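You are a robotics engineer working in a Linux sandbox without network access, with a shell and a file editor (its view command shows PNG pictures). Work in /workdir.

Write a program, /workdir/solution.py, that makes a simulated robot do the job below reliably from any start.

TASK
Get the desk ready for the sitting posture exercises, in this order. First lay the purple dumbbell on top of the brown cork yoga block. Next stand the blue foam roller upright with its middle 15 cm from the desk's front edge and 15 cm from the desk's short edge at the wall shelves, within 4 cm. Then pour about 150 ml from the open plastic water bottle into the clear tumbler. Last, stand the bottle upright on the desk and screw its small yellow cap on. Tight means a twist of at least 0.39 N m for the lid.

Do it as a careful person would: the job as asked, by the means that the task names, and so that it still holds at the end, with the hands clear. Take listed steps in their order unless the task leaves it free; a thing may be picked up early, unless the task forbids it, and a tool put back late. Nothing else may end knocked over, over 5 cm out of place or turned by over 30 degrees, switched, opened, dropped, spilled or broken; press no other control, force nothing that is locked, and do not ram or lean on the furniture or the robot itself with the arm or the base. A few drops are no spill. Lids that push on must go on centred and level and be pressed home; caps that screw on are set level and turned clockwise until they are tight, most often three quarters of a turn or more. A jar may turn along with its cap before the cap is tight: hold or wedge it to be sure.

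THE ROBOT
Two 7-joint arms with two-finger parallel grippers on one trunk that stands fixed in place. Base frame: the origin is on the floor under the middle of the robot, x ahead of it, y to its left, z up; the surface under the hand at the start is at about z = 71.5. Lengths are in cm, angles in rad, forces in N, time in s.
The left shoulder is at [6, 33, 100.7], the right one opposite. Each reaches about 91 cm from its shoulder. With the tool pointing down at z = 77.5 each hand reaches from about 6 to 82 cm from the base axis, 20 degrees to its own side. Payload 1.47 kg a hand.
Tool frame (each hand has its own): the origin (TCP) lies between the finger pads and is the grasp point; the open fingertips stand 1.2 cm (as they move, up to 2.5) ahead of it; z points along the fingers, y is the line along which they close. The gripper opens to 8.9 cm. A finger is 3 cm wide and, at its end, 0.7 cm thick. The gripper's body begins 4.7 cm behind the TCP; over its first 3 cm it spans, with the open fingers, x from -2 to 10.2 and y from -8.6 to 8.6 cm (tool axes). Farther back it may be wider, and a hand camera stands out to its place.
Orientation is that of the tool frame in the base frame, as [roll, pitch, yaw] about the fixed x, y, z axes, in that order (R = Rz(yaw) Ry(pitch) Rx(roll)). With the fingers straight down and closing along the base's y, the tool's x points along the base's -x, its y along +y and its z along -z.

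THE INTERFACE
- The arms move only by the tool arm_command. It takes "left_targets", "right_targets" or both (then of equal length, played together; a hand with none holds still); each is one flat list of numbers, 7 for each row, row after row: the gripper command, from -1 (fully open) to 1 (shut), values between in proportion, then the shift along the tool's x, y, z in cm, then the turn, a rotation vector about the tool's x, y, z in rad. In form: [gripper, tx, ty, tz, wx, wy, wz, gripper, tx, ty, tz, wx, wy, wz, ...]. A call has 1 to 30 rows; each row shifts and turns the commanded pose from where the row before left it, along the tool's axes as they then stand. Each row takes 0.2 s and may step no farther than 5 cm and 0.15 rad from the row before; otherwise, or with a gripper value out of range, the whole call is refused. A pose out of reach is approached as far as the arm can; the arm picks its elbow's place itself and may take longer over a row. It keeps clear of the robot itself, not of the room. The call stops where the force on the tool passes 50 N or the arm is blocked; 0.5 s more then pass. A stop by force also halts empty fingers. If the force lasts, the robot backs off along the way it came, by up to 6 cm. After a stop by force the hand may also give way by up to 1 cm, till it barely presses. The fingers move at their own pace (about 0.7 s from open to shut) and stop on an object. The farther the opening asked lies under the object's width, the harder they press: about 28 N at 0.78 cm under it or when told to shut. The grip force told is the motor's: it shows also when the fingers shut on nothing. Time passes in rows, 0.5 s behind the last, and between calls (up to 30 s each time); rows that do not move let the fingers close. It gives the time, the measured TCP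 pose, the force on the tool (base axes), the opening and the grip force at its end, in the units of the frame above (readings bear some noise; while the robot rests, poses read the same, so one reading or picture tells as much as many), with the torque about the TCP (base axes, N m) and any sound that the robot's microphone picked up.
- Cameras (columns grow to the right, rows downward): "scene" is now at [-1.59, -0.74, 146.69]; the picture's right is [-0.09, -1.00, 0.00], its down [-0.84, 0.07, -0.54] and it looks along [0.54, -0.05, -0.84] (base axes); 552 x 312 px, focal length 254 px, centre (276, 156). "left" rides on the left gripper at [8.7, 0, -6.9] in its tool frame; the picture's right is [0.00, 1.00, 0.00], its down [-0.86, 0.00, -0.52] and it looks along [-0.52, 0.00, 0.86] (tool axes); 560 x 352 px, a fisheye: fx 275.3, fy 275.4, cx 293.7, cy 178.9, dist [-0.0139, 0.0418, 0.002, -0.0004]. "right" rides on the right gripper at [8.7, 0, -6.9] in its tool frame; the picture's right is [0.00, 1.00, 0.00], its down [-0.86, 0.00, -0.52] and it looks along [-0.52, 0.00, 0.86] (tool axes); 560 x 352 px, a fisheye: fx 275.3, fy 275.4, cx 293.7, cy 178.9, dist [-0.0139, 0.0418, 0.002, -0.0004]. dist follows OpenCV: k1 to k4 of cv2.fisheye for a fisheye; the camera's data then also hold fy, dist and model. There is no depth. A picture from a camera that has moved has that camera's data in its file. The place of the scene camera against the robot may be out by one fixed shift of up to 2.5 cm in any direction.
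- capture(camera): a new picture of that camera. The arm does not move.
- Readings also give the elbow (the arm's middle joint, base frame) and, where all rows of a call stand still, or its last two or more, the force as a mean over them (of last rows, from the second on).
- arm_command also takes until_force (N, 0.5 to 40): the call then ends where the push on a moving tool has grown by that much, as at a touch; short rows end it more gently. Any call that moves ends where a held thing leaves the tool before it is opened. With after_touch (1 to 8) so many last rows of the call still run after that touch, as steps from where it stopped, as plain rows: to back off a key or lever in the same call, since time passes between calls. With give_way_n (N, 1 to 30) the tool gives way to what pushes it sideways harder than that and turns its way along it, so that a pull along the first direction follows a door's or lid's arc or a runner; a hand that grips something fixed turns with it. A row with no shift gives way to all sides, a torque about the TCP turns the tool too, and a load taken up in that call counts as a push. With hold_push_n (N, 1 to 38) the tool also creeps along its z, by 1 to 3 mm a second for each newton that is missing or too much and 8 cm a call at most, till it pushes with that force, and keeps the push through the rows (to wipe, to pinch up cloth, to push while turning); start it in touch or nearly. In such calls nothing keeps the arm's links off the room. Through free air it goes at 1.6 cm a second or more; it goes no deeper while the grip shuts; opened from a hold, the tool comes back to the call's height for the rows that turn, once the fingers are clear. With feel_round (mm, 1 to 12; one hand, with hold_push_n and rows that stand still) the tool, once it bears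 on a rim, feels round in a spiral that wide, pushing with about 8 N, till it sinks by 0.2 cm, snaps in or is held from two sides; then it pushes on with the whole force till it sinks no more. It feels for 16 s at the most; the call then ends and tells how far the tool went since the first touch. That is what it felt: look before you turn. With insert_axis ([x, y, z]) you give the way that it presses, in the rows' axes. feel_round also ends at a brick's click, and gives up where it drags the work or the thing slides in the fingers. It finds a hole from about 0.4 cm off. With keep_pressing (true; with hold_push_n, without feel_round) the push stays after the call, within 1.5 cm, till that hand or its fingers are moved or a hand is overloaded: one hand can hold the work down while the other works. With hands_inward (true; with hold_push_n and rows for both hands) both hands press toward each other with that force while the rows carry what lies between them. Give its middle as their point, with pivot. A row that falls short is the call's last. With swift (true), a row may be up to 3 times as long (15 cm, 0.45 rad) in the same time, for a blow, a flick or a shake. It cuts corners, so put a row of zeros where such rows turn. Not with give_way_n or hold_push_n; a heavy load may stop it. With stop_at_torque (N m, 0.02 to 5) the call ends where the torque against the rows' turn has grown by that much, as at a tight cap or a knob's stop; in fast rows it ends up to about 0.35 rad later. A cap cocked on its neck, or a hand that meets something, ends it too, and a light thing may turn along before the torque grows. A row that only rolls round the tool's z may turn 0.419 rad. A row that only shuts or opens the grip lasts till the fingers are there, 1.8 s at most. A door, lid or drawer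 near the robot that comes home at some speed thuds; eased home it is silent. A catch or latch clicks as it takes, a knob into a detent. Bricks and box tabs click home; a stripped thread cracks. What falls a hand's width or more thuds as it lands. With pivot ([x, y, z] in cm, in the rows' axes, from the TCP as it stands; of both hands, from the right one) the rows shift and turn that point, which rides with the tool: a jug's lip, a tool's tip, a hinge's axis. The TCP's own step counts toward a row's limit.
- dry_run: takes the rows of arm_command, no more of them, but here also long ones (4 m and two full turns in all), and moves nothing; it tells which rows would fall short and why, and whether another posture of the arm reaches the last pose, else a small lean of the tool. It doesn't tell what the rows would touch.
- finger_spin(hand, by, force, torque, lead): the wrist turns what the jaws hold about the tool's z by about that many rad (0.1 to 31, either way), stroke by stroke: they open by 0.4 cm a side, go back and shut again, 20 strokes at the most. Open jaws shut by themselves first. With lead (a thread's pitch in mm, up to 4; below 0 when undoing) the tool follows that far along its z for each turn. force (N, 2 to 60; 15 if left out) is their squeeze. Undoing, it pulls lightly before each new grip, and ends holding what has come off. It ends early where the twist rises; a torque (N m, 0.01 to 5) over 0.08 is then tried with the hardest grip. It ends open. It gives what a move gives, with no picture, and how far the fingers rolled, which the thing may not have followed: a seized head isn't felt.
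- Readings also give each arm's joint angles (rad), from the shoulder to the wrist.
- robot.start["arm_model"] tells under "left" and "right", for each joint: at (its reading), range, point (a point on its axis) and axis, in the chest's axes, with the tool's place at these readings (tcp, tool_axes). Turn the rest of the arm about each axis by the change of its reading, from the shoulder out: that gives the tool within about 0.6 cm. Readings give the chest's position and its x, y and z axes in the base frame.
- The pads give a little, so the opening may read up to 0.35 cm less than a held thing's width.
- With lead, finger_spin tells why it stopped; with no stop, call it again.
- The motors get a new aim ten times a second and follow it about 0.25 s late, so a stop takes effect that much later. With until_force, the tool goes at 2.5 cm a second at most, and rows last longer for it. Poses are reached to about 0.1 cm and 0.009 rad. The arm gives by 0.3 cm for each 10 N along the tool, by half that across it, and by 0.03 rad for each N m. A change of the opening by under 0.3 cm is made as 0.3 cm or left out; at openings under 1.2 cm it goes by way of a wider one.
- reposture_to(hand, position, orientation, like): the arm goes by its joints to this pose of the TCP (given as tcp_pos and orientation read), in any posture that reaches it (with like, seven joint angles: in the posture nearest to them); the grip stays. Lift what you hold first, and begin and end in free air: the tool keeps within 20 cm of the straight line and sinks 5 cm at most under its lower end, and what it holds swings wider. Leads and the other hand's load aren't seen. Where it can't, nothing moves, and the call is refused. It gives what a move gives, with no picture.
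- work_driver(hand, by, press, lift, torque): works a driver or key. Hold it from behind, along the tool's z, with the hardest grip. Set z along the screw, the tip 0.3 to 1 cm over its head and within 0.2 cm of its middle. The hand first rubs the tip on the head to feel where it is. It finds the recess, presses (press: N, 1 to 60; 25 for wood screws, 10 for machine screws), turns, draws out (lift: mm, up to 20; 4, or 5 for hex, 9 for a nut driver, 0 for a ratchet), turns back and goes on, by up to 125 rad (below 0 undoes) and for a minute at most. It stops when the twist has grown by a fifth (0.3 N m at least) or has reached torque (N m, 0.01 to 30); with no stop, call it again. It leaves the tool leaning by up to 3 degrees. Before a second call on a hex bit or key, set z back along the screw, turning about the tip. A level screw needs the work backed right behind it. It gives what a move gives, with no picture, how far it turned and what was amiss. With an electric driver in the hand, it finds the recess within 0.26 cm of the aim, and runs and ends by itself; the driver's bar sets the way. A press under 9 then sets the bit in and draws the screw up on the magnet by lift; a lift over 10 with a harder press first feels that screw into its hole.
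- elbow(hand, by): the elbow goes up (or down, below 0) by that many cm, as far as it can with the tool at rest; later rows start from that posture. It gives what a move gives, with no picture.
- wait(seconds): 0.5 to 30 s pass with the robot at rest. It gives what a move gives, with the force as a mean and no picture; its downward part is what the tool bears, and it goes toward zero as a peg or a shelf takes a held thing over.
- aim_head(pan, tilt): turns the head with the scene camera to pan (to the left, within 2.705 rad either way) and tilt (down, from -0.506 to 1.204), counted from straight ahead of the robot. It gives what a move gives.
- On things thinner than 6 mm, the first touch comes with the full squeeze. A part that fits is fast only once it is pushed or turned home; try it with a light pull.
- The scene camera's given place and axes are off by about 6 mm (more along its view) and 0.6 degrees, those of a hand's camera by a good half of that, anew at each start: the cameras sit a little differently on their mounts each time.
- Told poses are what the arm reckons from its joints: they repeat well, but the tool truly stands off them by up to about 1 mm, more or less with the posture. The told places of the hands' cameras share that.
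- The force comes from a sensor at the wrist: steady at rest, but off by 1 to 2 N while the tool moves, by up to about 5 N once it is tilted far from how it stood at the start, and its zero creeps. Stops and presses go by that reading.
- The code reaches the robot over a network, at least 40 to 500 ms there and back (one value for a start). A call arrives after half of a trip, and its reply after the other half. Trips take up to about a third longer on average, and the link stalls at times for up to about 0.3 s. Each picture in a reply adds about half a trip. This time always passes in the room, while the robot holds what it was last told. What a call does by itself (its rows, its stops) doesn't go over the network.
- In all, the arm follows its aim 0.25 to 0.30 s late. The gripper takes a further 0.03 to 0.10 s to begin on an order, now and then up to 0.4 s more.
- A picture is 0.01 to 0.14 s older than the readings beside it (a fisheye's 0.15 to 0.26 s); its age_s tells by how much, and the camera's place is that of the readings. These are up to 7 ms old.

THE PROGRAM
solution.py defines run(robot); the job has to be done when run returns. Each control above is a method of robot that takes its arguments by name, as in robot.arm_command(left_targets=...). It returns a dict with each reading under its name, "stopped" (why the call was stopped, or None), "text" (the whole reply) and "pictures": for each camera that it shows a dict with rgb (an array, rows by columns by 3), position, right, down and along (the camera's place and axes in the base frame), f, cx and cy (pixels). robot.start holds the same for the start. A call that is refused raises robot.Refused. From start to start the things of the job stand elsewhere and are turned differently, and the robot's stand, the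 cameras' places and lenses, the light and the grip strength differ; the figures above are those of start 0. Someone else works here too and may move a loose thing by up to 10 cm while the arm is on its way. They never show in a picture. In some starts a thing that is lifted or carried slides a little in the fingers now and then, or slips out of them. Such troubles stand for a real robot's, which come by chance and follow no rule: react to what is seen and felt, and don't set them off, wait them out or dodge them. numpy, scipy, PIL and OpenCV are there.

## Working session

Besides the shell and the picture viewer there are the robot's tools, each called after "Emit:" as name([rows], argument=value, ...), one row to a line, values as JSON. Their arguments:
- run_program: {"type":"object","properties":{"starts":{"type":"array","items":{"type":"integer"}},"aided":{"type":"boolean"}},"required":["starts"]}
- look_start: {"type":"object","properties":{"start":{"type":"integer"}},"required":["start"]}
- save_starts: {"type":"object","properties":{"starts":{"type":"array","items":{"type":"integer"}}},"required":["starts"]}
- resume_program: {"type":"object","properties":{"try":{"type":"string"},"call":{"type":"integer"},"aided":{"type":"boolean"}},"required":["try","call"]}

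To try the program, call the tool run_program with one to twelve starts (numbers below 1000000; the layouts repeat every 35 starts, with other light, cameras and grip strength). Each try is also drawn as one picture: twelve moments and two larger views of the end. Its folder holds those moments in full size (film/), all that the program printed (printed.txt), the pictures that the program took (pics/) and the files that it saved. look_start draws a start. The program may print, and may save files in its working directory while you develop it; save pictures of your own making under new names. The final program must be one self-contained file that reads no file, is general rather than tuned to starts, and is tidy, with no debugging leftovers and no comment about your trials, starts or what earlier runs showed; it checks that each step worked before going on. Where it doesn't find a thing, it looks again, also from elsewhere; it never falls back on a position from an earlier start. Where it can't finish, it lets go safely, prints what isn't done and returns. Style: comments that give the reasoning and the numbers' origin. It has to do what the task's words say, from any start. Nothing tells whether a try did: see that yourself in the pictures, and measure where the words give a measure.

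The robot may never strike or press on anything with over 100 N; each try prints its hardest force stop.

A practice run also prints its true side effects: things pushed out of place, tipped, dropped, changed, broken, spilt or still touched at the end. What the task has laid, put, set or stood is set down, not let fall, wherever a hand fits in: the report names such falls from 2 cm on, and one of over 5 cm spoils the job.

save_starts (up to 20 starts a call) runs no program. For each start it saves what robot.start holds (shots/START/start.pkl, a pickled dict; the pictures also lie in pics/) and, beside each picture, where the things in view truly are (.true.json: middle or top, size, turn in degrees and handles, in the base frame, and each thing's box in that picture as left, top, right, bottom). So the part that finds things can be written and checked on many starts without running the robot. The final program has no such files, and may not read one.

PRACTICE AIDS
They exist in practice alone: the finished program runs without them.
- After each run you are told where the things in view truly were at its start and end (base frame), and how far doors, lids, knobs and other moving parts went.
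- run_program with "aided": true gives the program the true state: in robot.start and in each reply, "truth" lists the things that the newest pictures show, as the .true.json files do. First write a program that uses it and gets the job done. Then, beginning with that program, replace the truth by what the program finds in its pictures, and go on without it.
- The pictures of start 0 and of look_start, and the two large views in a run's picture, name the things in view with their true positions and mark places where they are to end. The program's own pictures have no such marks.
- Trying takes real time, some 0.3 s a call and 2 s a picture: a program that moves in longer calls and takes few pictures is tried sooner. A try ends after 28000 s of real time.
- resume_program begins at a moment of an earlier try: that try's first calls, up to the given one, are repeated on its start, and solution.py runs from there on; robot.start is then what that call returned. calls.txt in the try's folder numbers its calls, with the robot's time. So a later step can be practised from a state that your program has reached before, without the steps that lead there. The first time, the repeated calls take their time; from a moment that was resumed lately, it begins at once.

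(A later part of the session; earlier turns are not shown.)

```bash
cd /workdir; ls -la . src dev runs; wc -l src/*.py dev/*.py; cat src/00_head.py src/10_geometry.py src/20_arm.py
```

```text
.:
total 40
drwxr-xr-x  9 agent agent 4096 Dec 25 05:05 .
drwxr-xr-x 22 root  root  4096 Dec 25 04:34 ..
drwxr-xr-x  3 agent agent 4096 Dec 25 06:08 dev
drwxr-xr-x  2 agent agent 4096 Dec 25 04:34 pics
drwxr-xr-x 15 agent agent 4096 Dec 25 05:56 runs
drwxr-xr-x 37 agent agent 4096 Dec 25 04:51 shots
-rw-r--r--  1 agent agent  103 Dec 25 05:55 solution.py
drwxr-xr-x  2 agent agent 4096 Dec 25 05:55 src
drwxr-xr-x  3 agent agent 4096 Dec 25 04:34 start0
drwxr-xr-x  2 agent agent 4096 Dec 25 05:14 tmp

dev:
total 160
drwxr-xr-x 3 agent agent  4096 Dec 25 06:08 .
drwxr-xr-x 9 agent agent  4096 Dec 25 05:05 ..
drwxr-xr-x 2 agent agent  4096 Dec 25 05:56 __pycache__
-rw-r--r-- 1 agent agent  4128 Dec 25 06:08 aided.py
-rw-r--r-- 1 agent agent  2058 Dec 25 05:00 armview.py
-rw-r--r-- 1 agent agent  3325 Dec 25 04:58 base.py
-rw-r--r-- 1 agent agent   268 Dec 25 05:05 build.py
-rw-r--r-- 1 agent agent  2186 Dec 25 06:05 colstat.py
-rw-r--r-- 1 agent agent  1478 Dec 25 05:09 dbg.py
-rw-r--r-- 1 agent agent  3611 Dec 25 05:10 exp_pour.py
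-rw-r--r-- 1 agent agent 76976 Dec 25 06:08 job.py
-rw-r--r-- 1 agent agent  1161 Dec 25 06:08 logs.py
-rw-r--r-- 1 agent agent   411 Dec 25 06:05 lv.py
-rw-r--r-- 1 agent agent   874 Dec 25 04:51 mont.py
-rw-r--r-- 1 agent agent  2291 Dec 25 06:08 pt.py
-rw-r--r-- 1 agent agent   824 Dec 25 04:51 summ.py
-rw-r--r-- 1 agent agent  1967 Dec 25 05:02 t1.py
-rw-r--r-- 1 agent agent   749 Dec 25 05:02 t2.py
-rw-r--r-- 1 agent agent   694 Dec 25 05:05 t3.py
-rw-r--r-- 1 agent agent  1373 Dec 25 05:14 t4.py
-rw-r--r-- 1 agent agent  2346 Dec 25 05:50 t5.py

runs:
total 60
drwxr-xr-x 15 agent agent 4096 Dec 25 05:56 .
drwxr-xr-x  9 agent agent 4096 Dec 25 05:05 ..
drwxr-xr-x  3 agent agent 4096 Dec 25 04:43 002_start1
drwxr-xr-x  4 agent agent 4096 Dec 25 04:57 004_start0
drwxr-xr-x  4 agent agent 4096 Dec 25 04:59 005_start0
drwxr-xr-x  4 agent agent 4096 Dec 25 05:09 006_start31
drwxr-xr-x  4 agent agent 4096 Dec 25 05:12 007_start31
drwxr-xr-x  4 agent agent 4096 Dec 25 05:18 008_start16
drwxr-xr-x  3 agent agent 4096 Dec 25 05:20 009_start16
drwxr-xr-x  4 agent agent 4096 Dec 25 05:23 010_start16
drwxr-xr-x  4 agent agent 4096 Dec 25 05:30 011_start16
drwxr-xr-x  4 agent agent 4096 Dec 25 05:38 012_start2
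drwxr-xr-x  4 agent agent 4096 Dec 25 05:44 013_start2
drwxr-xr-x  4 agent agent 4096 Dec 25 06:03 014_start0
drwxr-xr-x  4 agent agent 4096 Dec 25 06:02 014_start3

src:
total 108
drwxr-xr-x 2 agent agent  4096 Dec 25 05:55 .
drwxr-xr-x 9 agent agent  4096 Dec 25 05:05 ..
-rw-r--r-- 1 agent agent  1077 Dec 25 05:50 00_head.py
-rw-r--r-- 1 agent agent  2484 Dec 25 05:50 10_geometry.py
-rw-r--r-- 1 agent agent  9751 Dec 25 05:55 20_arm.py
-rw-r--r-- 1 agent agent  8983 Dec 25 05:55 30_plan.py
-rw-r--r-- 1 agent agent  4178 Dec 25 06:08 40_rig.py
-rw-r--r-- 1 agent agent  4161 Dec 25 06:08 50_view.py
-rw-r--r-- 1 agent agent 11500 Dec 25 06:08 55_find.py
-rw-r--r-- 1 agent agent  2218 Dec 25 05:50 60_room.py
-rw-r--r-- 1 agent agent 15276 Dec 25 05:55 65_motions.py
-rw-r--r-- 1 agent agent 17330 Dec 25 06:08 70_job.py
    27 src/00_head.py
    81 src/10_geometry.py
   196 src/20_arm.py
   176 src/30_plan.py
    91 src/40_rig.py
    85 src/50_view.py
   247 src/55_find.py
    50 src/60_room.py
   301 src/65_motions.py
   377 src/70_job.py
    71 dev/aided.py
    39 dev/armview.py
    59 dev/base.py
     5 dev/build.py
    36 dev/colstat.py
    26 dev/dbg.py
    48 dev/exp_pour.py
  1649 dev/job.py
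    14 dev/logs.py
     7 dev/lv.py
    17 dev/mont.py
    36 dev/pt.py
    20 dev/summ.py
    36 dev/t1.py
    15 dev/t2.py
    11 dev/t3.py
    22 dev/t4.py
    35 dev/t5.py
  3777 total
from collections import namedtuple

import cv2
import numpy as np
from scipy import ndimage, optimize
from scipy.spatial.transform import Rotation

# Given with the robot (cm).
DESK_Z = 71.5
FULL_OPENING = 8.9
CAMERA_IN_TOOL = np.array([8.7, 0.0, -6.9])
CAMERA_LEAN = 0.543          # the hand camera looks this far (rad) toward the fingers' line

# Given with the task.
ROLLER_FROM_EDGES, ROLLER_TOLERANCE = 15.0, 4.0
POUR_ML = 150.0
CAP_TORQUE = 0.5             # 0.39 N m is tight; the rest covers the wrist sensor's error

# Sizes of the things (cm), measured in the hand cameras' pictures.
BELL_LENGTH, BELL_HEAD_LENGTH, BELL_FLATS, BELL_HANDLE = 16.8, 3.6, 5.2, 2.9
BLOCK_SIZE = np.array([22.8, 12.0, 7.5])
ROLLER_RADIUS, ROLLER_BORE, ROLLER_HEIGHT = 6.9, 5.2, 30.0
BOTTLE_RADIUS, BOTTLE_HEIGHT, BOTTLE_LIP = 3.2, 21.3, 1.25
COLLAR_RADIUS, COLLAR_HEIGHT = 1.55, 19.8      # the yellow ring under the thread
GLASS_RADIUS, GLASS_HEIGHT = 3.95, 9.2
CAP_RADIUS, CAP_HEIGHT = 1.6, 1.3
CAP_SEAT = 20.3              # the cap's lower edge over the desk when it sits on the neck
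# ----------------------------------------------------------------------------
# Geometry helpers. All of them work on single values and on stacks.
# ----------------------------------------------------------------------------

UP = np.array([0.0, 0.0, 1.0])


    """This attempt at a step failed; a fresh one may work."""


class Trouble(Exception):
    """The job cannot go on; the message says why."""


def norm(v):
    return np.linalg.norm(v, axis=-1)


def unit(v):
    v = np.asarray(v, float)
    return v / np.maximum(norm(v), 1e-12)[..., None]


def point(xy, z):
    xy = np.asarray(xy, float)[..., :2]
    shape = np.broadcast_shapes(xy.shape[:-1], np.shape(z))
    return np.concatenate([np.broadcast_to(xy, shape + (2,)),
                           np.broadcast_to(z, shape)[..., None]], -1)


def heading(angle):
    """Level unit vector at that angle from the base's x."""
    return np.stack([np.cos(angle), np.sin(angle), np.zeros_like(angle, float)], -1)


def wrap(angle, period=2 * np.pi):
    return (angle + period / 2) % period - period / 2


def turn(vector):
    """Rotation matrix of a rotation vector."""
    vector = np.asarray(vector, float)
    flat = Rotation.from_rotvec(vector.reshape(-1, 3).copy())
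    return flat.as_matrix().reshape(vector.shape + (3,))


def turn_about(axis, angle):
    return turn(np.asarray(axis, float) * np.asarray(angle, float)[..., None])


def turn_between(a, b):
    """Rotation vector, in base axes, that takes orientation a to b."""
    m = b @ np.swapaxes(a, -1, -2)
    skew = np.stack([m[..., 2, 1] - m[..., 1, 2], m[..., 0, 2] - m[..., 2, 0],
                     m[..., 1, 0] - m[..., 0, 1]], -1)
    angle = np.arctan2(norm(skew), np.trace(m, axis1=-2, axis2=-1) - 1)
    return unit(skew + 1e-12 * UP) * angle[..., None]


def apply(matrix, vector):
    return (matrix @ np.asarray(vector, float)[..., None])[..., 0]


def tool_frame(z, x):
    """Orientation with the fingers along z and the camera's side toward x."""
    z, x = np.broadcast_arrays(unit(z), np.asarray(x, float))
    x = unit(x - z * np.sum(x * z, -1, keepdims=True))
    return np.stack([x, np.cross(z, x), z], -1)


def fingers_down(angle):
    return tool_frame(-UP, heading(angle))


def chain_of_balls(a, b, radius_a, radius_b, count):
    return np.linspace([*a, radius_a], [*b, radius_b], count)


def ring(centre, radius, count=48):
    return centre + radius * heading(np.arange(count) * 2 * np.pi / count)
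# ----------------------------------------------------------------------------
# The arms' kinematics and shape. The controller does not know the room, so
# every motion is played through on this model first.
# ----------------------------------------------------------------------------

# Balls (x, y, z, radius) that cover the right arm, link by link, from the
# shoulder with all joints at zero (stretched upward); the left arm is its
# mirror image. Fitted to the arms' outlines in the cameras' pictures.
LINK_BALLS = [
    chain_of_balls((0, 0, -22), (0, 0, 0), 5.2, 5.5, 4),
    np.array([(0, 9, 0, 5.2), (0, 9, 10, 5.2), (0, 1, 12, 5.2), (0, 0, 21, 4.8)]),
    np.array([(0, 1, 27, 5.5), (5.2, 0, 29.3, 5.5)]),
    np.vstack([chain_of_balls((5.2, -8, 29.3), (-1.5, -8, 38), 4.5, 4.5, 3),
               chain_of_balls((-2.5, -1, 37), (-2.5, 0, 49), 5.0, 4.5, 4)]),
    chain_of_balls((-2.5, -1, 52), (-2.5, -7, 63.5), 4.4, 4.0, 4),
    np.array([(-2.5, 0.5, 63.5, 4.7), (-6.3, 0, 64.5, 4.7), (-10.1, 0, 64, 4.6),
              (-10.1, 0, 68, 4.4), (-10.1, 0, 72, 4.0)]),
]
LINK_SLACK = 1.2     # error of these balls and of the foreseen elbow, cm
HAND_SLACK = 0.4     # the hand's place is known much better
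BASE, LINK, BODY, FINGER, LOAD = range(5)      # kinds of balls


def tip_reach(opening):
    """Fingertips ahead of the TCP: 1.2 cm open, 2.5 cm shut, on an arc between."""
    return 2.5 - 1.3 * (opening / FULL_OPENING) ** 2.6


def hand_balls(opening):
    """Balls in tool axes: the gripper's body with its camera, and its fingers."""
    body = [(8.7, 0, -7, 2.3), (5.5, 0, -10, 1.8), (-4, 0, -10.5, 2.4), (0, 0, -6.7, 2.2)]
    fingers = []
    for side in (-1, 1):
        half, tip = side * opening / 2, tip_reach(opening)
        body += [(0, side * 1.5, -13.5, 3.9), (0, side * 2.2, -10, 3.5), (0, side * 2.5, -6.7, 2.2),
                 (0, half + side * 2.6, tip - 7.6, 1.8)]
        fingers += [(0, half + side * 1.2, tip - 4.6, 1.6), (0, half + side * 0.3, tip - 2.3, 1.4),
                    (0.9, half + side * 0.3, tip - 0.6, 0.7), (-0.9, half + side * 0.3, tip - 0.6, 0.7)]
    return np.array(body), np.array(fingers)


class Arm:
    def __init__(self, name, start):
        self.name = name
        self.side = 1 if name == "left" else -1
        model = start["arm_model"][name]
        chest, axes = np.array(start["chest position"]), np.array(start["chest axes"])
        self.low, self.high = np.array(model["range"]).T
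        self.points = np.array(model["point"]) @ axes + chest
        self.axes = unit(np.array(model["axis"]) @ axes)
        # Turn the told model back to where all joints read zero.
        r, t = self.links(-np.array([model["at"]]))
        self.points, self.axes = apply(r[0], self.points) + t[0], apply(r[0], self.axes)
        self.tcp = r[0, 6] @ (np.array(model["tcp"]) @ axes + chest) + t[0, 6]
        tool = np.array(model["tool_axes"]) @ axes
        self.tool = r[0, 6] @ tool_frame(tool[2], tool[0])
        self.shoulder = self.points[0]
        balls = np.vstack(LINK_BALLS)
        self.ball_link = np.repeat(np.arange(6), [len(b) for b in LINK_BALLS])
        self.ball_centre = self.shoulder + balls[:, :3] * [1, -self.side, 1]
        self.ball_radius = balls[:, 3] + LINK_SLACK

    def links(self, q):
        """Rotation and shift of each link for the postures q (n by 7)."""
        r, t = np.empty((len(q), 7, 3, 3)), np.empty((len(q), 7, 3))
        so_far, shift = np.eye(3), np.zeros(3)
        for i in range(7):
            k = np.cross(np.eye(3), self.axes[i])
            angle = q[:, i, None, None]
            own = np.eye(3) + np.sin(angle) * k + (1 - np.cos(angle)) * (k @ k)
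            shift = shift + apply(so_far, self.points[i] - own @ self.points[i])
            so_far = so_far @ own
            r[:, i], t[:, i] = so_far, shift
        return r, t

    def pose(self, q):
        r, t = self.links(q)
        return r[:, 6] @ self.tcp + t[:, 6], r[:, 6] @ self.tool

    def follow(self, q, place, frame, rounds=2):
        """Least joint motion toward the poses, which is how the controller
        picks the elbow. Also gives the miss, with 1 rad counted as 30 cm."""
        for done in range(rounds + 1):
            r, t = self.links(q)
            tcp = r[:, 6] @ self.tcp + t[:, 6]
            miss = np.hstack([place - tcp, 30 * turn_between(r[:, 6] @ self.tool, frame)])
            if done == rounds:
                return q, norm(miss)
            axes, pivots = apply(r, self.axes), apply(r, self.points) + t
            jt = np.concatenate([np.cross(axes, tcp[:, None] - pivots), 30 * axes], -1)
            step = apply(jt, np.linalg.solve(np.swapaxes(jt, 1, 2) @ jt + 0.3 * np.eye(6),
                                             miss[..., None])[..., 0])
            step /= np.maximum(1, np.abs(step).max(1, keepdims=True) / 0.5)
            q = np.clip(q + step, self.low + 0.08, self.high - 0.08)

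    def guess(self, place, frame, rng):
        """A rough posture for each pose, with a random swivel of elbow and wrist."""
        n = len(place)
        wrist = place - 24.7 * frame[:, :, 2] - self.shoulder
        swivel = rng.uniform(-1.3, 1.3, n)
        return np.stack([-self.side * np.arctan2(wrist[:, 1], wrist[:, 0]) - swivel,
                         np.clip(norm(wrist) / 45 - 0.4, 0.3, 1.3) * rng.choice([-1, 1], n), swivel,
                         np.clip(3.3 - norm(wrist) / 28, 0.6, 2.7), rng.uniform(-2.8, 2.8, n),
                         rng.uniform(0.0, 1.8, n), rng.uniform(-2.5, 2.5, n)], -1)

    def spare(self, q):
        """How far each posture is from the nearest joint limit."""
        return np.minimum(q - self.low, self.high - q).min(1)

    def balls(self, q, opening, load=None):
        """Centres (n by m by 3), radii and kinds of the balls round arm, hand and load."""
        r, t = self.links(q)
        body, fingers = hand_balls(opening)
        hand = np.vstack([body, fingers])
        kinds = ([BASE if link < 2 else LINK for link in self.ball_link]
                 + [BODY] * len(body) + [FINGER] * len(fingers))
        radii = np.concatenate([self.ball_radius, hand[:, 3] + HAND_SLACK])
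        in_tool = np.broadcast_to(hand[:, :3], (len(q), len(hand), 3))
        if load is not None:
            load = np.broadcast_to(load, (len(q),) + load.shape[-2:])
            in_tool = np.concatenate([in_tool, load[..., :3]], 1)
            radii = np.concatenate([radii, load[0, :, 3] + HAND_SLACK])
            kinds += [LOAD] * load.shape[1]
        tcp, frame = r[:, 6] @ self.tcp + t[:, 6], r[:, 6] @ self.tool
        centres = np.concatenate([apply(r[:, self.ball_link], self.ball_centre) + t[:, self.ball_link],
                                  tcp[:, None] + in_tool @ np.swapaxes(frame, 1, 2)], 1)
        return centres.astype(np.float32), radii.astype(np.float32), np.array(kinds)


class Post:
    """An upright cylinder that stands on the floor."""

    def __init__(self, xy, radius, top):
        self.x, self.y, self.radius, self.top = float(xy[0]), float(xy[1]), radius, top

    def distance(self, p):
        out = np.hypot(p[..., 0] - self.x, p[..., 1] - self.y) - self.radius
        return outside_distance(out, p[..., 2] - self.top)


class Box:
    def __init__(self, centre, size, yaw=0.0):
        self.centre, self.half = np.float32(centre), np.float32(size) / 2
        self.frame = np.float32(turn(UP * yaw))

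    @classmethod
    def spanning(cls, low, high):
        return cls((np.array(low) + high) / 2, np.array(high) - low)

    def distance(self, p):
        out = np.abs((p - self.centre) @ self.frame) - self.half
        return outside_distance(outside_distance(out[..., 0], out[..., 1]), out[..., 2])


class Balls:
    def __init__(self, centres, radii):
        self.centres, self.radii = centres, radii

    @classmethod
    def round(cls, arm, q, opening, load=None):
        centres, radii, _ = arm.balls(np.reshape(q, (1, 7)), opening, load)
        return cls(centres[0], radii)

    @classmethod
    def joined(cls, many):
        """One set for all, without the balls that stick out by less than 0.7 cm."""
        kept = many[0]
        for balls in many[1:]:
            new = kept.distance(balls.centres) + balls.radii > 0.7
            kept = cls(np.vstack([kept.centres, balls.centres[new]]), np.hstack([kept.radii, balls.radii[new]]))
        return kept

    def distance(self, p):
        flat, least = np.float32(p).reshape(-1, 3), []
        for part in np.array_split(flat, len(flat) // 2000 + 1):
            square = (part * part).sum(1)[:, None] - 2 * part @ self.centres.T + (self.centres ** 2).sum(1)
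            least.append((np.sqrt(np.maximum(square, 0)) - self.radii).min(1))
        return np.concatenate(least).reshape(p.shape[:-1])


def outside_distance(a, b):
    return np.hypot(np.maximum(a, 0), np.maximum(b, 0)) + np.minimum(np.maximum(a, b), 0)


def clearance(arm, q, opening, obstacles, load=None, touch=()):
    """Least gap for each posture. Fingers and load may meet what touch names."""
    centres, radii, kinds = arm.balls(q, opening, load)
    least = np.full(len(q), 99.0)
    for name, obstacle in obstacles.items():
        # The base and upper arm reach nothing but the other arm.
        use = ((kinds != BASE) | isinstance(obstacle, Balls)) & ((kinds < FINGER) | (name not in touch))
        least = np.minimum(least, (obstacle.distance(centres[:, use]) - radii[use]).min(1))
    # The hand against its own arm's base and upper arm.
    near, far = kinds == BASE, (kinds >= BODY) | (np.arange(len(kinds)) >= np.sum(arm.ball_link < 4))
    own = norm(centres[:, near, None] - centres[:, None, far]) - radii[near, None] - radii[far]
    return np.minimum(least, own.min((1, 2)) + 1.0)
```

```bash
cd /workdir; cat src/30_plan.py src/40_rig.py
```

```text
# ----------------------------------------------------------------------------
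# Rehearsing motions on the model.
# ----------------------------------------------------------------------------

ROOMY = 2.5          # more clearance than this earns nothing more, cm

# A straight move of the tool to a pose. load: balls round the held thing, in
# tool axes. touch: what fingers and load may meet. ignore: what is no obstacle.
Step = namedtuple("Step", "place frame opening load touch ignore", defaults=(None, (), ()))


class Rehearsal:
    """Plays steps for many alternatives at once. Each keeps its least
    clearance; one that is out of reach or runs into something drops out."""

    def __init__(self, arm, q, obstacles, alive=True):
        self.arm, self.obstacles = arm, obstacles
        self.first, self.q = q, q.copy()
        self.alive = np.ones(len(q), bool) & alive
        self.gap = np.full(len(q), ROOMY)
        self.spare = np.full(len(q), 0.4)
        self.travel = np.zeros(len(q))
        self.trail = []          # with one alternative: each step's name and the balls it sweeps

    def play(self, name, step):
        n, live = len(self.q), np.flatnonzero(self.alive)
        if not len(live):
            return
        obstacles = {thing: o for thing, o in self.obstacles.items() if thing not in step.ignore}
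        place, frame = np.zeros((n, 3)), np.tile(np.eye(3), (n, 1, 1))
        place[live], frame[live] = self.arm.pose(self.q[live])
        shift, spin = step.place - place, turn_between(frame, step.frame)
        count = int(max(norm(shift[live]).max() / 3.5, norm(spin[live]).max() / 0.17)) + 1
        for share in np.arange(1, count + 1) / count:
            q, miss = self.arm.follow(self.q[live], place[live] + share * shift[live],
                                      turn(share * spin[live]) @ frame[live])
            load = step.load if step.load is None or step.load.ndim == 2 else step.load[live]
            gap = clearance(self.arm, q, step.opening, obstacles, load, step.touch)
            if n == 1:
                self.trail.append((name, Balls.round(self.arm, q, step.opening, load)))
            stride = np.abs(q - self.q[live]).max(1)
            self.q[live] = q
            self.travel[live] += stride
            self.gap[live] = np.minimum(self.gap[live], gap)
            self.spare[live] = np.minimum(self.spare[live], self.arm.spare(q))
            # A long stride of a joint for a short step of the tool means a singular posture.
            self.alive[live] = (miss < 0.08) & (gap > -1.5) & (stride < 0.5) & (self.spare[live] > 0.1)
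            live = np.flatnonzero(self.alive)
            if not len(live):
                break

    def cost(self):
        """Touching counts most, then a joint near its limit, then joint travel."""
        cost = (2.0 * (ROOMY - self.gap) + 20 * np.maximum(0.3 - self.gap, 0)
                + 12 * (0.4 - self.spare) + 0.25 * self.travel)
        return np.where(self.alive, cost, np.inf)


class Motion:
    """A family of ways to do one thing with one hand. A subclass gives the
    spans of its free choices, its steps for any choices and what it prefers."""

    spans = {}
    in_hand = ()         # the choices that a grip fixes
    samples = 3000
    least_gap = -0.4     # the balls have that much slack even on the hand

    def __init__(self, arm, room):
        self.arm, self.room = arm, room
        self.low, self.high = np.array(list(self.spans.values()), float).T
        self.choice = self.posture = None

    def steps(self, c):
        raise NotImplementedError

    def dislike(self, c):
        return 0.0

    def named(self, choices):
        return dict(zip(self.spans, choices.T))

    def pose(self, name):
        step = self.steps(self.named(self.choice[None]))[name]
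        return np.reshape(step.place, 3), np.reshape(step.frame, (3, 3))

    def rehearse(self, choices, q, obstacles, begin=None, alive=True):
        steps = self.steps(self.named(choices))
        rehearsal = Rehearsal(self.arm, q, obstacles, alive)
        for name in list(steps)[list(steps).index(begin) if begin else 0:]:
            rehearsal.play(name, steps[name])
        return rehearsal

    def draw(self, n, rng):
        """Choices from the whole spans; half of them keep nearer to zero."""
        choices = rng.uniform(self.low, self.high, (n, len(self.low)))
        return choices * np.where(rng.random((n, 1)) < 0.5, rng.random(choices.shape), 1)

    def vary(self, choices, share, rng):
        return np.clip(choices + share * (self.high - self.low) * rng.normal(size=choices.shape),
                       self.low, self.high)

    def plan(self, q_now, obstacles, rng):
        """Picks the choices and the posture to begin in: a wide draw, then
        two rounds of variations on the best. Tells whether there is a way."""
        choices, q = self.draw(self.samples, rng), None
        for share in (0.08, 0.04, None):
            first = next(iter(self.steps(self.named(choices)).values()))
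            place = np.broadcast_to(first.place, (len(choices), 3))
            frame = np.broadcast_to(first.frame, (len(choices), 3, 3))
            q, miss = self.arm.follow(self.arm.guess(place, frame, rng) if q is None else q, place, frame, 16)
            rehearsal = self.rehearse(choices, q, obstacles, alive=miss < 0.1)
            # With the upper arm upright two joints share an axis, and reposture_to may split them otherwise.
            cost = (rehearsal.cost() + self.dislike(self.named(choices))
                    + 0.4 * norm(q - q_now) + 10 * np.maximum(0.25 - np.abs(q[:, 1]), 0))
            best = np.argsort(cost)[:min(20, np.isfinite(cost).sum())]
            if not len(best):
                return False
            if share:
                more = np.repeat(best, 400 // len(best))
                choices = np.vstack([choices[best], self.vary(choices[more], share, rng)])
                q = np.vstack([q[best], q[more] + rng.normal(0, 2 * share, (len(more), 7))])
        self.choice, self.posture = choices[best[0]], q[best[0]]
        self.report = (round(float(cost[best[0]]), 1), round(float(rehearsal.gap[best[0]]), 1))  # DEV
        return rehearsal.gap[best[0]] > self.least_gap

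    def adapt(self, q_now, obstacles, rng, begin=None, keep=()):
        """Plans the steps from begin on for the arm as it stands, with the
        choices in keep unchanged. Tells whether there is a way."""
        free = np.array([name not in keep for name in self.spans])
        known = self.choice is not None
        old = self.choice if known else np.zeros(len(free))
        for n in (1, 600):
            choices = np.vstack([old, self.vary(np.tile(old, (n // 2, 1)), 0.06, rng), self.draw(n // 2, rng)])
            choices = np.where(free, choices, old)
            rehearsal = self.rehearse(choices, np.tile(q_now, (len(choices), 1)), obstacles, begin)
            cost = rehearsal.cost() + self.dislike(self.named(choices))
            best = np.argmin(cost)
            good = np.isfinite(cost[best]) and rehearsal.gap[best] > (1.0 if n == 1 else self.least_gap)
            if good and (known or n > 1):
                self.choice = choices[best]
                return True
        return False

    def swept(self, begin=None):
        """The space that the planned way needs, from the end of step begin on."""
        names, balls = zip(*self.rehearse(self.choice[None], self.posture[None], {}).trail)
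        return Balls.joined(balls[max(i for i, name in enumerate(names) if name == begin) if begin else 0:])


def joint_route(arm, start, goal, opening, obstacles, rng, direct=True):
    """Postures from start to goal between which the joints may go straight."""
    ends = clearance(arm, np.array([start, goal]), opening, obstacles)

    def is_clear(a, b):
        a, b = np.broadcast_arrays(a, b)
        shares = np.linspace(0, 1, int(np.abs(b - a).max() / 0.1) + 3)[:, None, None]
        q = a + shares * (b - a)
        gap = clearance(arm, q.reshape(-1, 7), opening, obstacles).reshape(len(shares), -1)
        # Close to its ends the route cannot have more room than they have.
        wanted = np.minimum(ROOMY, np.minimum(ends[0] - 0.3 + 6 * np.abs(q - start).max(-1),
                                              ends[1] - 0.3 + 6 * np.abs(q - goal).max(-1)))
        return (gap >= wanted).all(0)

    if direct and is_clear(start[None], goal)[0]:
        return [goal]
    for spread in (0.25, 0.4, 0.6, 0.8, 1.0, 1.2):
        via = start + rng.uniform(0.1, 0.9, (120, 1)) * (goal - start) + rng.normal(0, spread, (120, 7))
        via = np.clip(via, arm.low + 0.15, arm.high - 0.15)
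        via = via[clearance(arm, via, opening, obstacles) > ROOMY]
        if len(via):
            via = via[is_clear(start, via)]
        if len(via):
            via = via[is_clear(via, goal)]
        if len(via):
            return [via[np.argmin(norm(via - start) + norm(via - goal))], goal]
    return None
# ----------------------------------------------------------------------------
# The robot's controls, in base-frame terms.
# ----------------------------------------------------------------------------


class Rig:
    def __init__(self, robot):
        self.robot, self.now = robot, robot.start
        self.arms = {hand: Arm(hand, robot.start) for hand in ("left", "right")}
        self.asked = {hand: self.width(hand) for hand in self.arms}

    def pose(self, hand):
        return (np.array(self.now[hand + "_tcp_pos"]),
                Rotation.from_euler("xyz", self.now[hand + "_orientation"]).as_matrix())

    def joints(self, hand):
        return np.array(self.now[hand + "_joint angles"])

    def width(self, hand):
        return self.now[hand + "_gripper_width"]

    def send(self, hand, rows, **options):
        """Plays rows of (shift, turn); gives why they stopped early, or None."""
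        grip = float(np.clip(1 - 2 * self.asked[hand] / FULL_OPENING, -1, 1))
        for i in range(0, len(rows), 30):
            flat = [float(x) for row in rows[i:i + 30] for x in (grip, *row)]
            self.now = self.robot.arm_command(**{hand + "_targets": flat}, **options)
            if self.now["stopped"]:
                return self.now["stopped"]
        return None

    def glide(self, hand, poses, step=3.5, spin=0.12, ease=True, **options):
        """Straight moves through the poses, in one call as far as it can."""
        place, frame = self.pose(hand)
        rows = []
        for to_place, to_frame in poses:
            shift, swing = to_place - place, turn_between(frame, to_frame)
            n = max(1, int(np.ceil(max(norm(shift) / step, norm(swing) / spin))))
            # Half-length rows at both ends keep the jerk on a held thing small.
            shares = np.ones(n) if not ease or n < 2 else np.r_[0.5, np.ones(n - 1), 0.5]
            for share in shares / n:
                rows.append((*(frame.T @ shift * share), *(frame.T @ swing * share)))
                frame = turn(swing * share) @ frame
            place, frame = to_place, to_frame
        return self.send(hand, rows, **options)

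    def move(self, hand, place, frame=None, **options):
        frame = self.pose(hand)[1] if frame is None else frame
        return self.glide(hand, [(np.asarray(place, float), frame)], **options)

    def shift(self, hand, by, **options):
        return self.move(hand, self.pose(hand)[0] + by, **options)

    def grip(self, hand, opening):
        self.asked[hand] = opening
        self.send(hand, [np.zeros(6)])
        return self.width(hand)

    def weigh(self, hand):
        """The upward force on the hand, as a mean at rest."""
        self.now = self.robot.wait(seconds=0.5)
        return self.now[hand + "_mean force"][2]

    def swing(self, hand, route):
        """Joint moves, in pieces so short that they keep to the rehearsed
        line. Tells whether the arm got there."""
        arm, q = self.arms[hand], self.joints(hand)
        for goal in route:
            pieces = int(np.ceil(np.abs(goal - q).max() / 0.9))
            for like in np.linspace(q, goal, pieces + 1)[1:]:
                place, frame = arm.pose(like[None])
                try:
                    self.now = self.robot.reposture_to(
                        hand=hand, position=place[0].tolist(), like=like.tolist(),
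                        orientation=Rotation.from_matrix(frame[0]).as_euler("xyz").tolist())
                except self.robot.Refused:
                    return False
                if self.now["stopped"]:
                    return False
            q = goal
        return True

    def screw(self, hand, torque):
        """Turns a cap clockwise until it takes the torque, three turns at the
        most. Gives the angle and whether it did. 2.7 mm is a PET bottle's pitch."""
        self.now = self.robot.finger_spin(hand=hand, by=19.0, force=15, torque=torque, lead=2.7)
        self.asked[hand] = self.width(hand)
        return self.now["fingers rolled"], "rose to the torque" in (self.now["stopped"] or "")

    def picture(self, camera):
        return self.robot.capture(camera=camera)["pictures"][camera]
```

```bash
cd /workdir; cat src/50_view.py src/55_find.py src/60_room.py
```

```text
# ----------------------------------------------------------------------------
# Pictures.
# ----------------------------------------------------------------------------


def ramp(x, zero_at, one_at):
    return np.clip((x - zero_at) / (one_at - zero_at), 0, 1)


class View:
    """A hand camera's picture, its colours taken against the desk's and walls'
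    near-white so that exposure and colour cast drop out."""

    def __init__(self, picture, bodies):
        self.position = np.array(picture["position"], float)
        self.axes = np.array([picture["right"], picture["down"], picture["along"]], float)
        self.focal = np.array([picture["f"], picture["fy"]])
        self.centre = np.array([picture["cx"], picture["cy"]])
        self.lens = picture["dist"]
        rgb = cv2.GaussianBlur(np.float32(picture["rgb"]), (0, 0), 0.6) + 3
        red, green, blue = np.moveaxis(rgb / self.white(rgb), -1, 0)
        self.light = np.maximum(np.maximum(red, green), blue)
        self.redness, self.blueness = np.log(red / green), np.log(blue / green)
        self.saturation = np.hypot(self.redness, self.blueness)
        self.hue = np.degrees(np.arctan2(self.blueness, self.redness))
        self.open = self.past(bodies)

    @staticmethod
    def white(rgb):
        pixels = rgb[::4, ::4].reshape(-1, 3)
        pixels = pixels[(pixels.max(1) < 253) & (np.ptp(np.log(pixels), axis=1) < 0.35)]
        pixels = pixels[pixels.sum(1) >= np.percentile(pixels.sum(1), 50)]
        near = np.ptp(np.log(pixels / np.median(pixels, 0)), axis=1)
        return np.median(pixels[near <= np.percentile(near, 70)], 0).astype(np.float32)

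    def past(self, bodies):
        """1 where the lens draws a picture and none of the robot's balls is in the way."""
        height, width = self.light.shape
        rays = self.ray(np.stack(np.meshgrid(np.arange(1.5, width, 4), np.arange(1.5, height, 4)), -1))
        free = rays @ self.axes[2] > np.cos(1.12)
        for body in bodies:
            to, radii = body.centres - self.position, body.radii - HAND_SLACK
            others = norm(to) > radii + 2.0          # not the camera's own housing
            free &= (rays @ unit(to[others]).T < np.sqrt(1 - (radii[others] / norm(to[others])) ** 2)).all(-1)
        return cv2.resize(np.float32(free), (width, height), interpolation=cv2.INTER_NEAREST)

    def bend(self, angle):
        k, square = self.lens, angle * angle
        return angle * (1 + square * (k[0] + square * (k[1] + square * (k[2] + square * k[3]))))

    def pixel(self, p):
        local = (np.asarray(p, float) - self.position) @ self.axes.T
        angle = np.minimum(np.arctan2(norm(local[..., :2]), local[..., 2]), 1.6)
        return unit(local[..., :2]) * self.bend(angle)[..., None] * self.focal + self.centre

    def ray(self, pixel):
        flat = (np.asarray(pixel, float) - self.centre) / self.focal
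        table = np.linspace(0, 1.6, 800)
        angle = np.interp(norm(flat), self.bend(table), table)
        return point(unit(flat) * np.sin(angle)[..., None], np.cos(angle)) @ self.axes

    def sample(self, image, p):
        """The image's values where the points (rows by columns by 3) show; 0 outside it."""
        pixel = np.float32(self.pixel(p))
        return cv2.remap(np.float32(image), pixel[..., 0], pixel[..., 1], cv2.INTER_LINEAR)

    def colour(self, hue, spread, saturation):
        """0 to 1: near that hue (degrees), and more saturated than that."""
        return (ramp(np.abs(wrap(self.hue - hue, 360)), spread + 5, spread - 5)
                * ramp(self.saturation, 0.75 * saturation, 1.25 * saturation) * ramp(self.light, 0.15, 0.22))

    # Hues as measured on the things. The saturations are about half of theirs,
    # which puts a blurred outline in its right place.
    def purple(self):
        return self.colour(62, 25, 0.25)

    def blue(self):
        return self.colour(153, 25, 0.24)

    def cork(self):
        # The wooden floor has the same hue but is paler; the orange rug is stronger.
        return self.colour(-59, 13, 0.27) * ramp(self.saturation, 0.72, 0.62)

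    def yellow(self):
        return self.colour(-84, 14, 0.36)
# ----------------------------------------------------------------------------
# Finding things. A finder gets some views, the room and, if there is one, the
# last sighting; it gives x, y and turn, or None.
# ----------------------------------------------------------------------------

MOVED_AT_MOST = 13.0     # someone may shift a thing by 10 cm


def level_grid(low, high, cell, z):
    axes = [np.arange(a, b + cell / 2, cell) for a, b in zip(low, high)]
    return point(np.stack(np.meshgrid(*axes, indexing="ij"), -1), z)


def search_area(room, near):
    """Round the last sighting, or else the desk as far as the arms reach."""
    front, left = room.corner
    low, high = np.array([front + 0.5, left - 125]), np.array([front + 72, left - 0.5])
    if near is None:
        return low, high
    middle = np.clip(near[:2], low, high)
    return np.maximum(low, middle - MOVED_AT_MOST), np.minimum(high, middle + MOVED_AT_MOST)


def peaks(score, grid, apart, count):
    """Places of the highest local maxima, that many cells apart."""
    tops = np.argwhere((score == ndimage.maximum_filter(score, apart)) & (score > 0))
    return [grid[i, j] for i, j in sorted(tops, key=lambda ij: -score[tuple(ij)])[:count]]


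def climb(score, x, steps, rounds):
    """Pattern search, which does not mind a score that is counted in pixels."""
    x, steps = np.array(x, float), np.array(steps, float)
    best = score(x)
    for _ in range(rounds):
        for _ in range(12):
            tries = x + np.vstack([np.diag(steps), -np.diag(steps)])[np.tile(steps, 2) > 0]
            scores = [score(other) for other in tries]
            if max(scores) <= best:
                break
            x, best = tries[np.argmax(scores)], max(scores)
        steps /= 2
    return x, best


# ---- Solid things: by their outline -----------------------------------------


def prism(section, start, end):
    """Points on the edges of a bar along x with that cross-section (y, z)."""
    return np.array([(x, y, z) for x in np.linspace(start, end, 5) for y, z in section])


def drum(radius, bottom, top):
    return np.vstack([ring(z * UP, radius, 28) for z in np.linspace(bottom, top, 3)])


def bell_outline():
    def section(radius, corners):
        return ring(np.zeros(3), radius, corners)[:, :2] + (0, BELL_FLATS / 2)

    head, inner = section(BELL_FLATS / np.sqrt(3), 6), BELL_LENGTH / 2 - BELL_HEAD_LENGTH
    return [prism(head, -BELL_LENGTH / 2, -inner), prism(head, inner, BELL_LENGTH / 2),
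            prism(section(BELL_HANDLE / 2, 12), -inner, inner)]


# Each thing as convex parts, with its foot's middle at the origin.
BELL_OUTLINE = bell_outline()
BLOCK_OUTLINE = [prism([(y * BLOCK_SIZE[1], z) for y in (-0.5, 0, 0.5) for z in (0, BLOCK_SIZE[2])],
                       -BLOCK_SIZE[0] / 2, BLOCK_SIZE[0] / 2)]
ROLLER_OUTLINE = [drum(ROLLER_RADIUS, 0, ROLLER_HEIGHT)]
ROLLER_CORE = ring(ROLLER_HEIGHT * UP, 5.7, 28)     # the black core and bore, seen from above
CAP_OUTLINE = [drum(CAP_RADIUS, 0, CAP_HEIGHT)]


class Outline:
    """Lays a thing's outline over the views. A pixel of its colour counts +1,
    one of another colour -1, and one where something may stand before it 0."""

    def __init__(self, views, colour, parts, hole=None):
        self.views, self.parts, self.hole = views, parts, hole
        self.votes = []
        for view in views:
            own, sure = colour(view), view.open.copy()
            if hole is None:
                sure *= (1 - view.blue()) * (1 - view.purple()) * ramp(view.light, 0.28, 0.36)
            self.votes.append(np.float32(own - (1 - own) * sure))

    def covered(self, at, floor):
        """The votes under the outline, view by view."""
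        frame, foot = turn(at[2] * UP), point(at, floor)
        for view, votes in zip(self.views, self.votes):
            def shape(points):
                return cv2.convexHull(np.int32(16 * view.pixel(points @ frame.T + foot)))[:, 0]

            shapes = [shape(part) for part in self.parts]
            low = np.maximum(np.vstack(shapes).min(0) // 16, 0)
            high = np.minimum(np.vstack(shapes).max(0) // 16 + 2, votes.shape[::-1])
            if (high > low).all() and unit(foot - view.position) @ view.axes[2] > 0.2:
                mask = np.zeros((high - low)[::-1], np.uint8)
                for corners in shapes:
                    cv2.fillConvexPoly(mask, np.int32(corners - 16 * low), 1, shift=4)
                if self.hole is not None and view.position[2] > floor + self.hole[0, 2]:
                    cv2.fillConvexPoly(mask, np.int32(shape(self.hole) - 16 * low), 0, shift=4)
                yield votes[low[1]:high[1], low[0]:high[0]][mask > 0]

    def score(self, at, floor):
        return sum(float(votes.sum()) for votes in self.covered(at, floor))

    def agreement(self, at, floor):
        """Share of the counted pixels that have the colour, and of all that count."""
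        votes = np.concatenate([np.zeros(1), *self.covered(at, floor)])
        counted = np.abs(votes).sum() + 1e-6
        return np.maximum(votes, 0).sum() / counted, counted / len(votes)

    def find(self, area, floor, size, turns):
        """Fits the outline to the likeliest patches of the colour, each about size cm wide."""
        cell = max(0.3, size / 12)
        grid = level_grid(*area, cell, floor + self.parts[0][:, 2].mean())
        patches = sum(view.sample(np.maximum(votes, 0), grid) for view, votes in zip(self.views, self.votes))
        fits = []
        for place in peaks(ndimage.gaussian_filter(patches, 0.4 * size / cell), grid, int(size / cell), 4):
            starts = [(*place[:2], yaw) for yaw in (np.arange(10) * np.pi / 10 if turns else [0])]
            start = max(starts, key=lambda at: self.score(at, floor))
            at, score = climb(lambda at: self.score(at, floor), start, (size / 5, size / 5, 0.16 * turns), 7)
            right, seen = self.agreement(at, floor)
            if right > 0.78 and seen > 0.3 and score > 30 and (area[0] - 1 < at[:2]).all() and (at[:2] < area[1] + 1).all():
                fits.append((score, at))
        return max(fits, key=lambda fit: fit[0], default=(0, None))


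def find_roller(views, room, near):
    return Outline(views, View.blue, ROLLER_OUTLINE, ROLLER_CORE).find(search_area(room, near), DESK_Z, 12, False)[1]


def find_block(views, room, near):
    return Outline(views, View.cork, BLOCK_OUTLINE).find(search_area(room, near), DESK_Z, 12, True)[1]


def find_dumbbell(views, room, near):
    """Tries the block's top as well as the desk, and notes which one it lies on."""
    outline, area = Outline(views, View.purple, BELL_OUTLINE), search_area(room, near)
    score, at = outline.find(area, DESK_Z, 12, True)
    floor = DESK_Z
    if "block" in room.at:
        top = DESK_Z + BLOCK_SIZE[2]
        on_top = outline.find(area, top, 12, True)
        if on_top[0] > score and room.solid("block").distance(point(on_top[1], top - 1)) < 0:
            at, floor = on_top[1], top
    if at is not None:
        room.bell_floor = floor
    return at


def find_cap(views, room, near):
    """Other yellow things are larger: the cap's colour must end with its outline."""
    area = search_area(room, near)
    area[1][0] = min(area[1][0], room.corner[0] + 35)
    at = Outline(views, View.yellow, CAP_OUTLINE).find(area, DESK_Z, 3, False)[1]
    if at is None or Outline(views, View.yellow, [drum(2 * CAP_RADIUS, 0, CAP_HEIGHT)]).agreement(at, DESK_Z)[0] > 0.6:
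        return None
    return at


# ---- Clear things: by a ring ------------------------------------------------


def ring_contrast(view, image, centre, radius, width):
    """For 36 places round a level ring: the image on it, less the image beside it."""
    rings = np.array([ring(centre, radius + side * width, 36) for side in (0, -1, 1)])
    on, inside, outside = view.sample(image, rings)
    return on - (inside + outside) / 2


def find_ring(views, images, area, z, radius, width, least):
    """The level ring that the images show best. To count, it must stand out by
    least along two thirds of its length, in two views if there are several."""
    cell = width / 4
    grid = level_grid(area[0] - radius - width, area[1] + radius + width, cell, z)
    reach = radius + 1.6 * width
    off = (norm(level_grid((-reach, -reach), (reach, reach), cell, 0.0)) - radius) / (width / 2)
    kernel = np.float32((1 - off ** 2) * np.exp(-off ** 2 / 2))
    total = 0
    for view, image in zip(views, images):
        # The views disagree by up to half a centimetre, so each one's peaks are widened.
        match = cv2.filter2D(view.sample(image, grid), -1, kernel - kernel.mean())
        total = total + ndimage.maximum_filter(np.maximum(match, 0), 1 + 2 * int(0.4 / cell) * (len(views) > 1))
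    best, found = least, None
    for place in peaks(ndimage.gaussian_filter(total, 1), grid, int(radius / cell), 6):
        fits = []
        for view, image in zip(views, images):
            centre, _ = climb(lambda p: ring_contrast(view, image, p, radius, width).mean(), place, (0.2, 0.2, 0), 4)
            fits.append((np.percentile(ring_contrast(view, image, centre, radius, width), 33), *centre[:2]))
        fits = np.array(sorted(fits, reverse=True)[:2])
        if fits[:, 0].mean() > best and fits[-1, 0] > least / 2:
            best, found = fits[:, 0].mean(), point(fits[:, 1:].mean(0), 0.0)
    return found, best  # DEV


def yellowness(view):
    return ramp(np.abs(wrap(view.hue + 82, 360)), 24, 14) * ramp(view.saturation, 0.03, 0.5)


def find_bottle(views, room, near):
    return find_ring(views, [yellowness(view) for view in views], search_area(room, near),
                     DESK_Z + COLLAR_HEIGHT, COLLAR_RADIUS, 0.8, 0.03)


def thin_dark_lines(view):
    light = np.log(np.float32(view.light))
    return ramp(cv2.morphologyEx(light, cv2.MORPH_BLACKHAT, np.ones((7, 7), np.uint8)), 0.02, 0.25)


def find_tumbler(views, room, near):
    return find_ring(views, [thin_dark_lines(view) for view in views], search_area(room, near),
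                     DESK_Z + GLASS_HEIGHT, GLASS_RADIUS - 0.1, 0.7, 0.03)


FINDERS = {"roller": find_roller, "block": find_block, "dumbbell": find_dumbbell,
           "bottle": find_bottle, "tumbler": find_tumbler, "cap": find_cap}


# ---- The desk ---------------------------------------------------------------


def find_edge(views, grid):
    """The row of the grid at which the pale desk top begins after the darker floor."""
    steps, counts = 0, 1e-6
    for view in views:
        pale = ramp(view.light, 0.55, 0.85) * ramp(view.saturation, 0.25, 0.12)
        value, seen = view.sample(pale, grid), view.sample(view.open * (1 - view.blue()), grid) > 0.9
        both = seen[8:] & seen[:-8]
        steps = steps + ((value[8:] - value[:-8]) * both).sum(1)
        counts = counts + both.sum(1)
    step = np.where(counts > 0.3 * grid.shape[1], steps / counts, 0)
    if step.max() < 0.4:
        return None
    # The desk's top runs on to the wall, so its edge is the first clear step.
    rows = ndimage.label(step > 0.6 * step.max())[0] == 1
    return np.average(grid[4:-4, 0][rows], axis=0, weights=step[rows])


def find_desk_corner(views):
    front = find_edge(views, level_grid((10, -20), (45, 35), 0.15, DESK_Z))
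    if front is None:
        return None
    left = find_edge(views, level_grid((front[0] + 1, 25), (front[0] + 25, 68), 0.15, DESK_Z).swapaxes(0, 1)[::-1])
    return None if left is None else np.array([front[0], left[1]])
# ----------------------------------------------------------------------------
# What stands where.
# ----------------------------------------------------------------------------

ROUND_THINGS = {"roller": (ROLLER_RADIUS, ROLLER_HEIGHT), "bottle": (BOTTLE_RADIUS, BOTTLE_HEIGHT),
                "tumbler": (GLASS_RADIUS, GLASS_HEIGHT), "cap": (CAP_RADIUS, CAP_HEIGHT)}


class Room:
    """The latest sighting of each thing: its x, y and turn."""

    def __init__(self):
        self.corner = None       # the desk's front edge (x) and its edge at the shelves (y)
        self.at = {}
        self.bell_floor = DESK_Z     # the level that the dumbbell lies on

    def roller_goal(self):
        return self.corner + (ROLLER_FROM_EDGES, -ROLLER_FROM_EDGES)

    def solid(self, name):
        at = self.at[name]
        if name == "dumbbell":
            return Box(point(at, self.bell_floor + BELL_FLATS / 2), (BELL_LENGTH, 5.9, BELL_FLATS), at[2])
        if name == "block":
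            return Box(point(at, DESK_Z + BLOCK_SIZE[2] / 2), BLOCK_SIZE, at[2])
        radius, height = ROUND_THINGS[name]
        return Post(at, radius, DESK_Z + height)

    def obstacles(self):
        front, left = self.corner

        def zone(behind_front, right_of_left, top):
            return Box.spanning((front + behind_front, left - 150, 0),
                                (front + 200, left - right_of_left, DESK_Z + top))

        # The rear of the desk carries other equipment in rising rows; it and the
        # shelves are kept clear as whole zones, measured from the desk's corner.
        return {
            "desk": zone(0, 0, 0),
            "timer": zone(28, 51, 5.5),
            "low row": zone(31, 24, 7),
            "middle row": zone(40, 65, 13),
            "back row": zone(59, 48, 32),
            "pedal exerciser": zone(28, 110, 32),
            "shelves": Box.spanning((front + 45, left + 7, 0), (300, 300, 300)),
            "wall cupboard": Box.spanning((front + 38, left - 5, DESK_Z + 59), (300, 300, 300)),
            "robot's deck": Box.spanning((-20, -50, 0), (16, 50, 74.5)),
            "head": Post((-7, 0), 7, 165),
            **{name: self.solid(name) for name in self.at},
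        }
```

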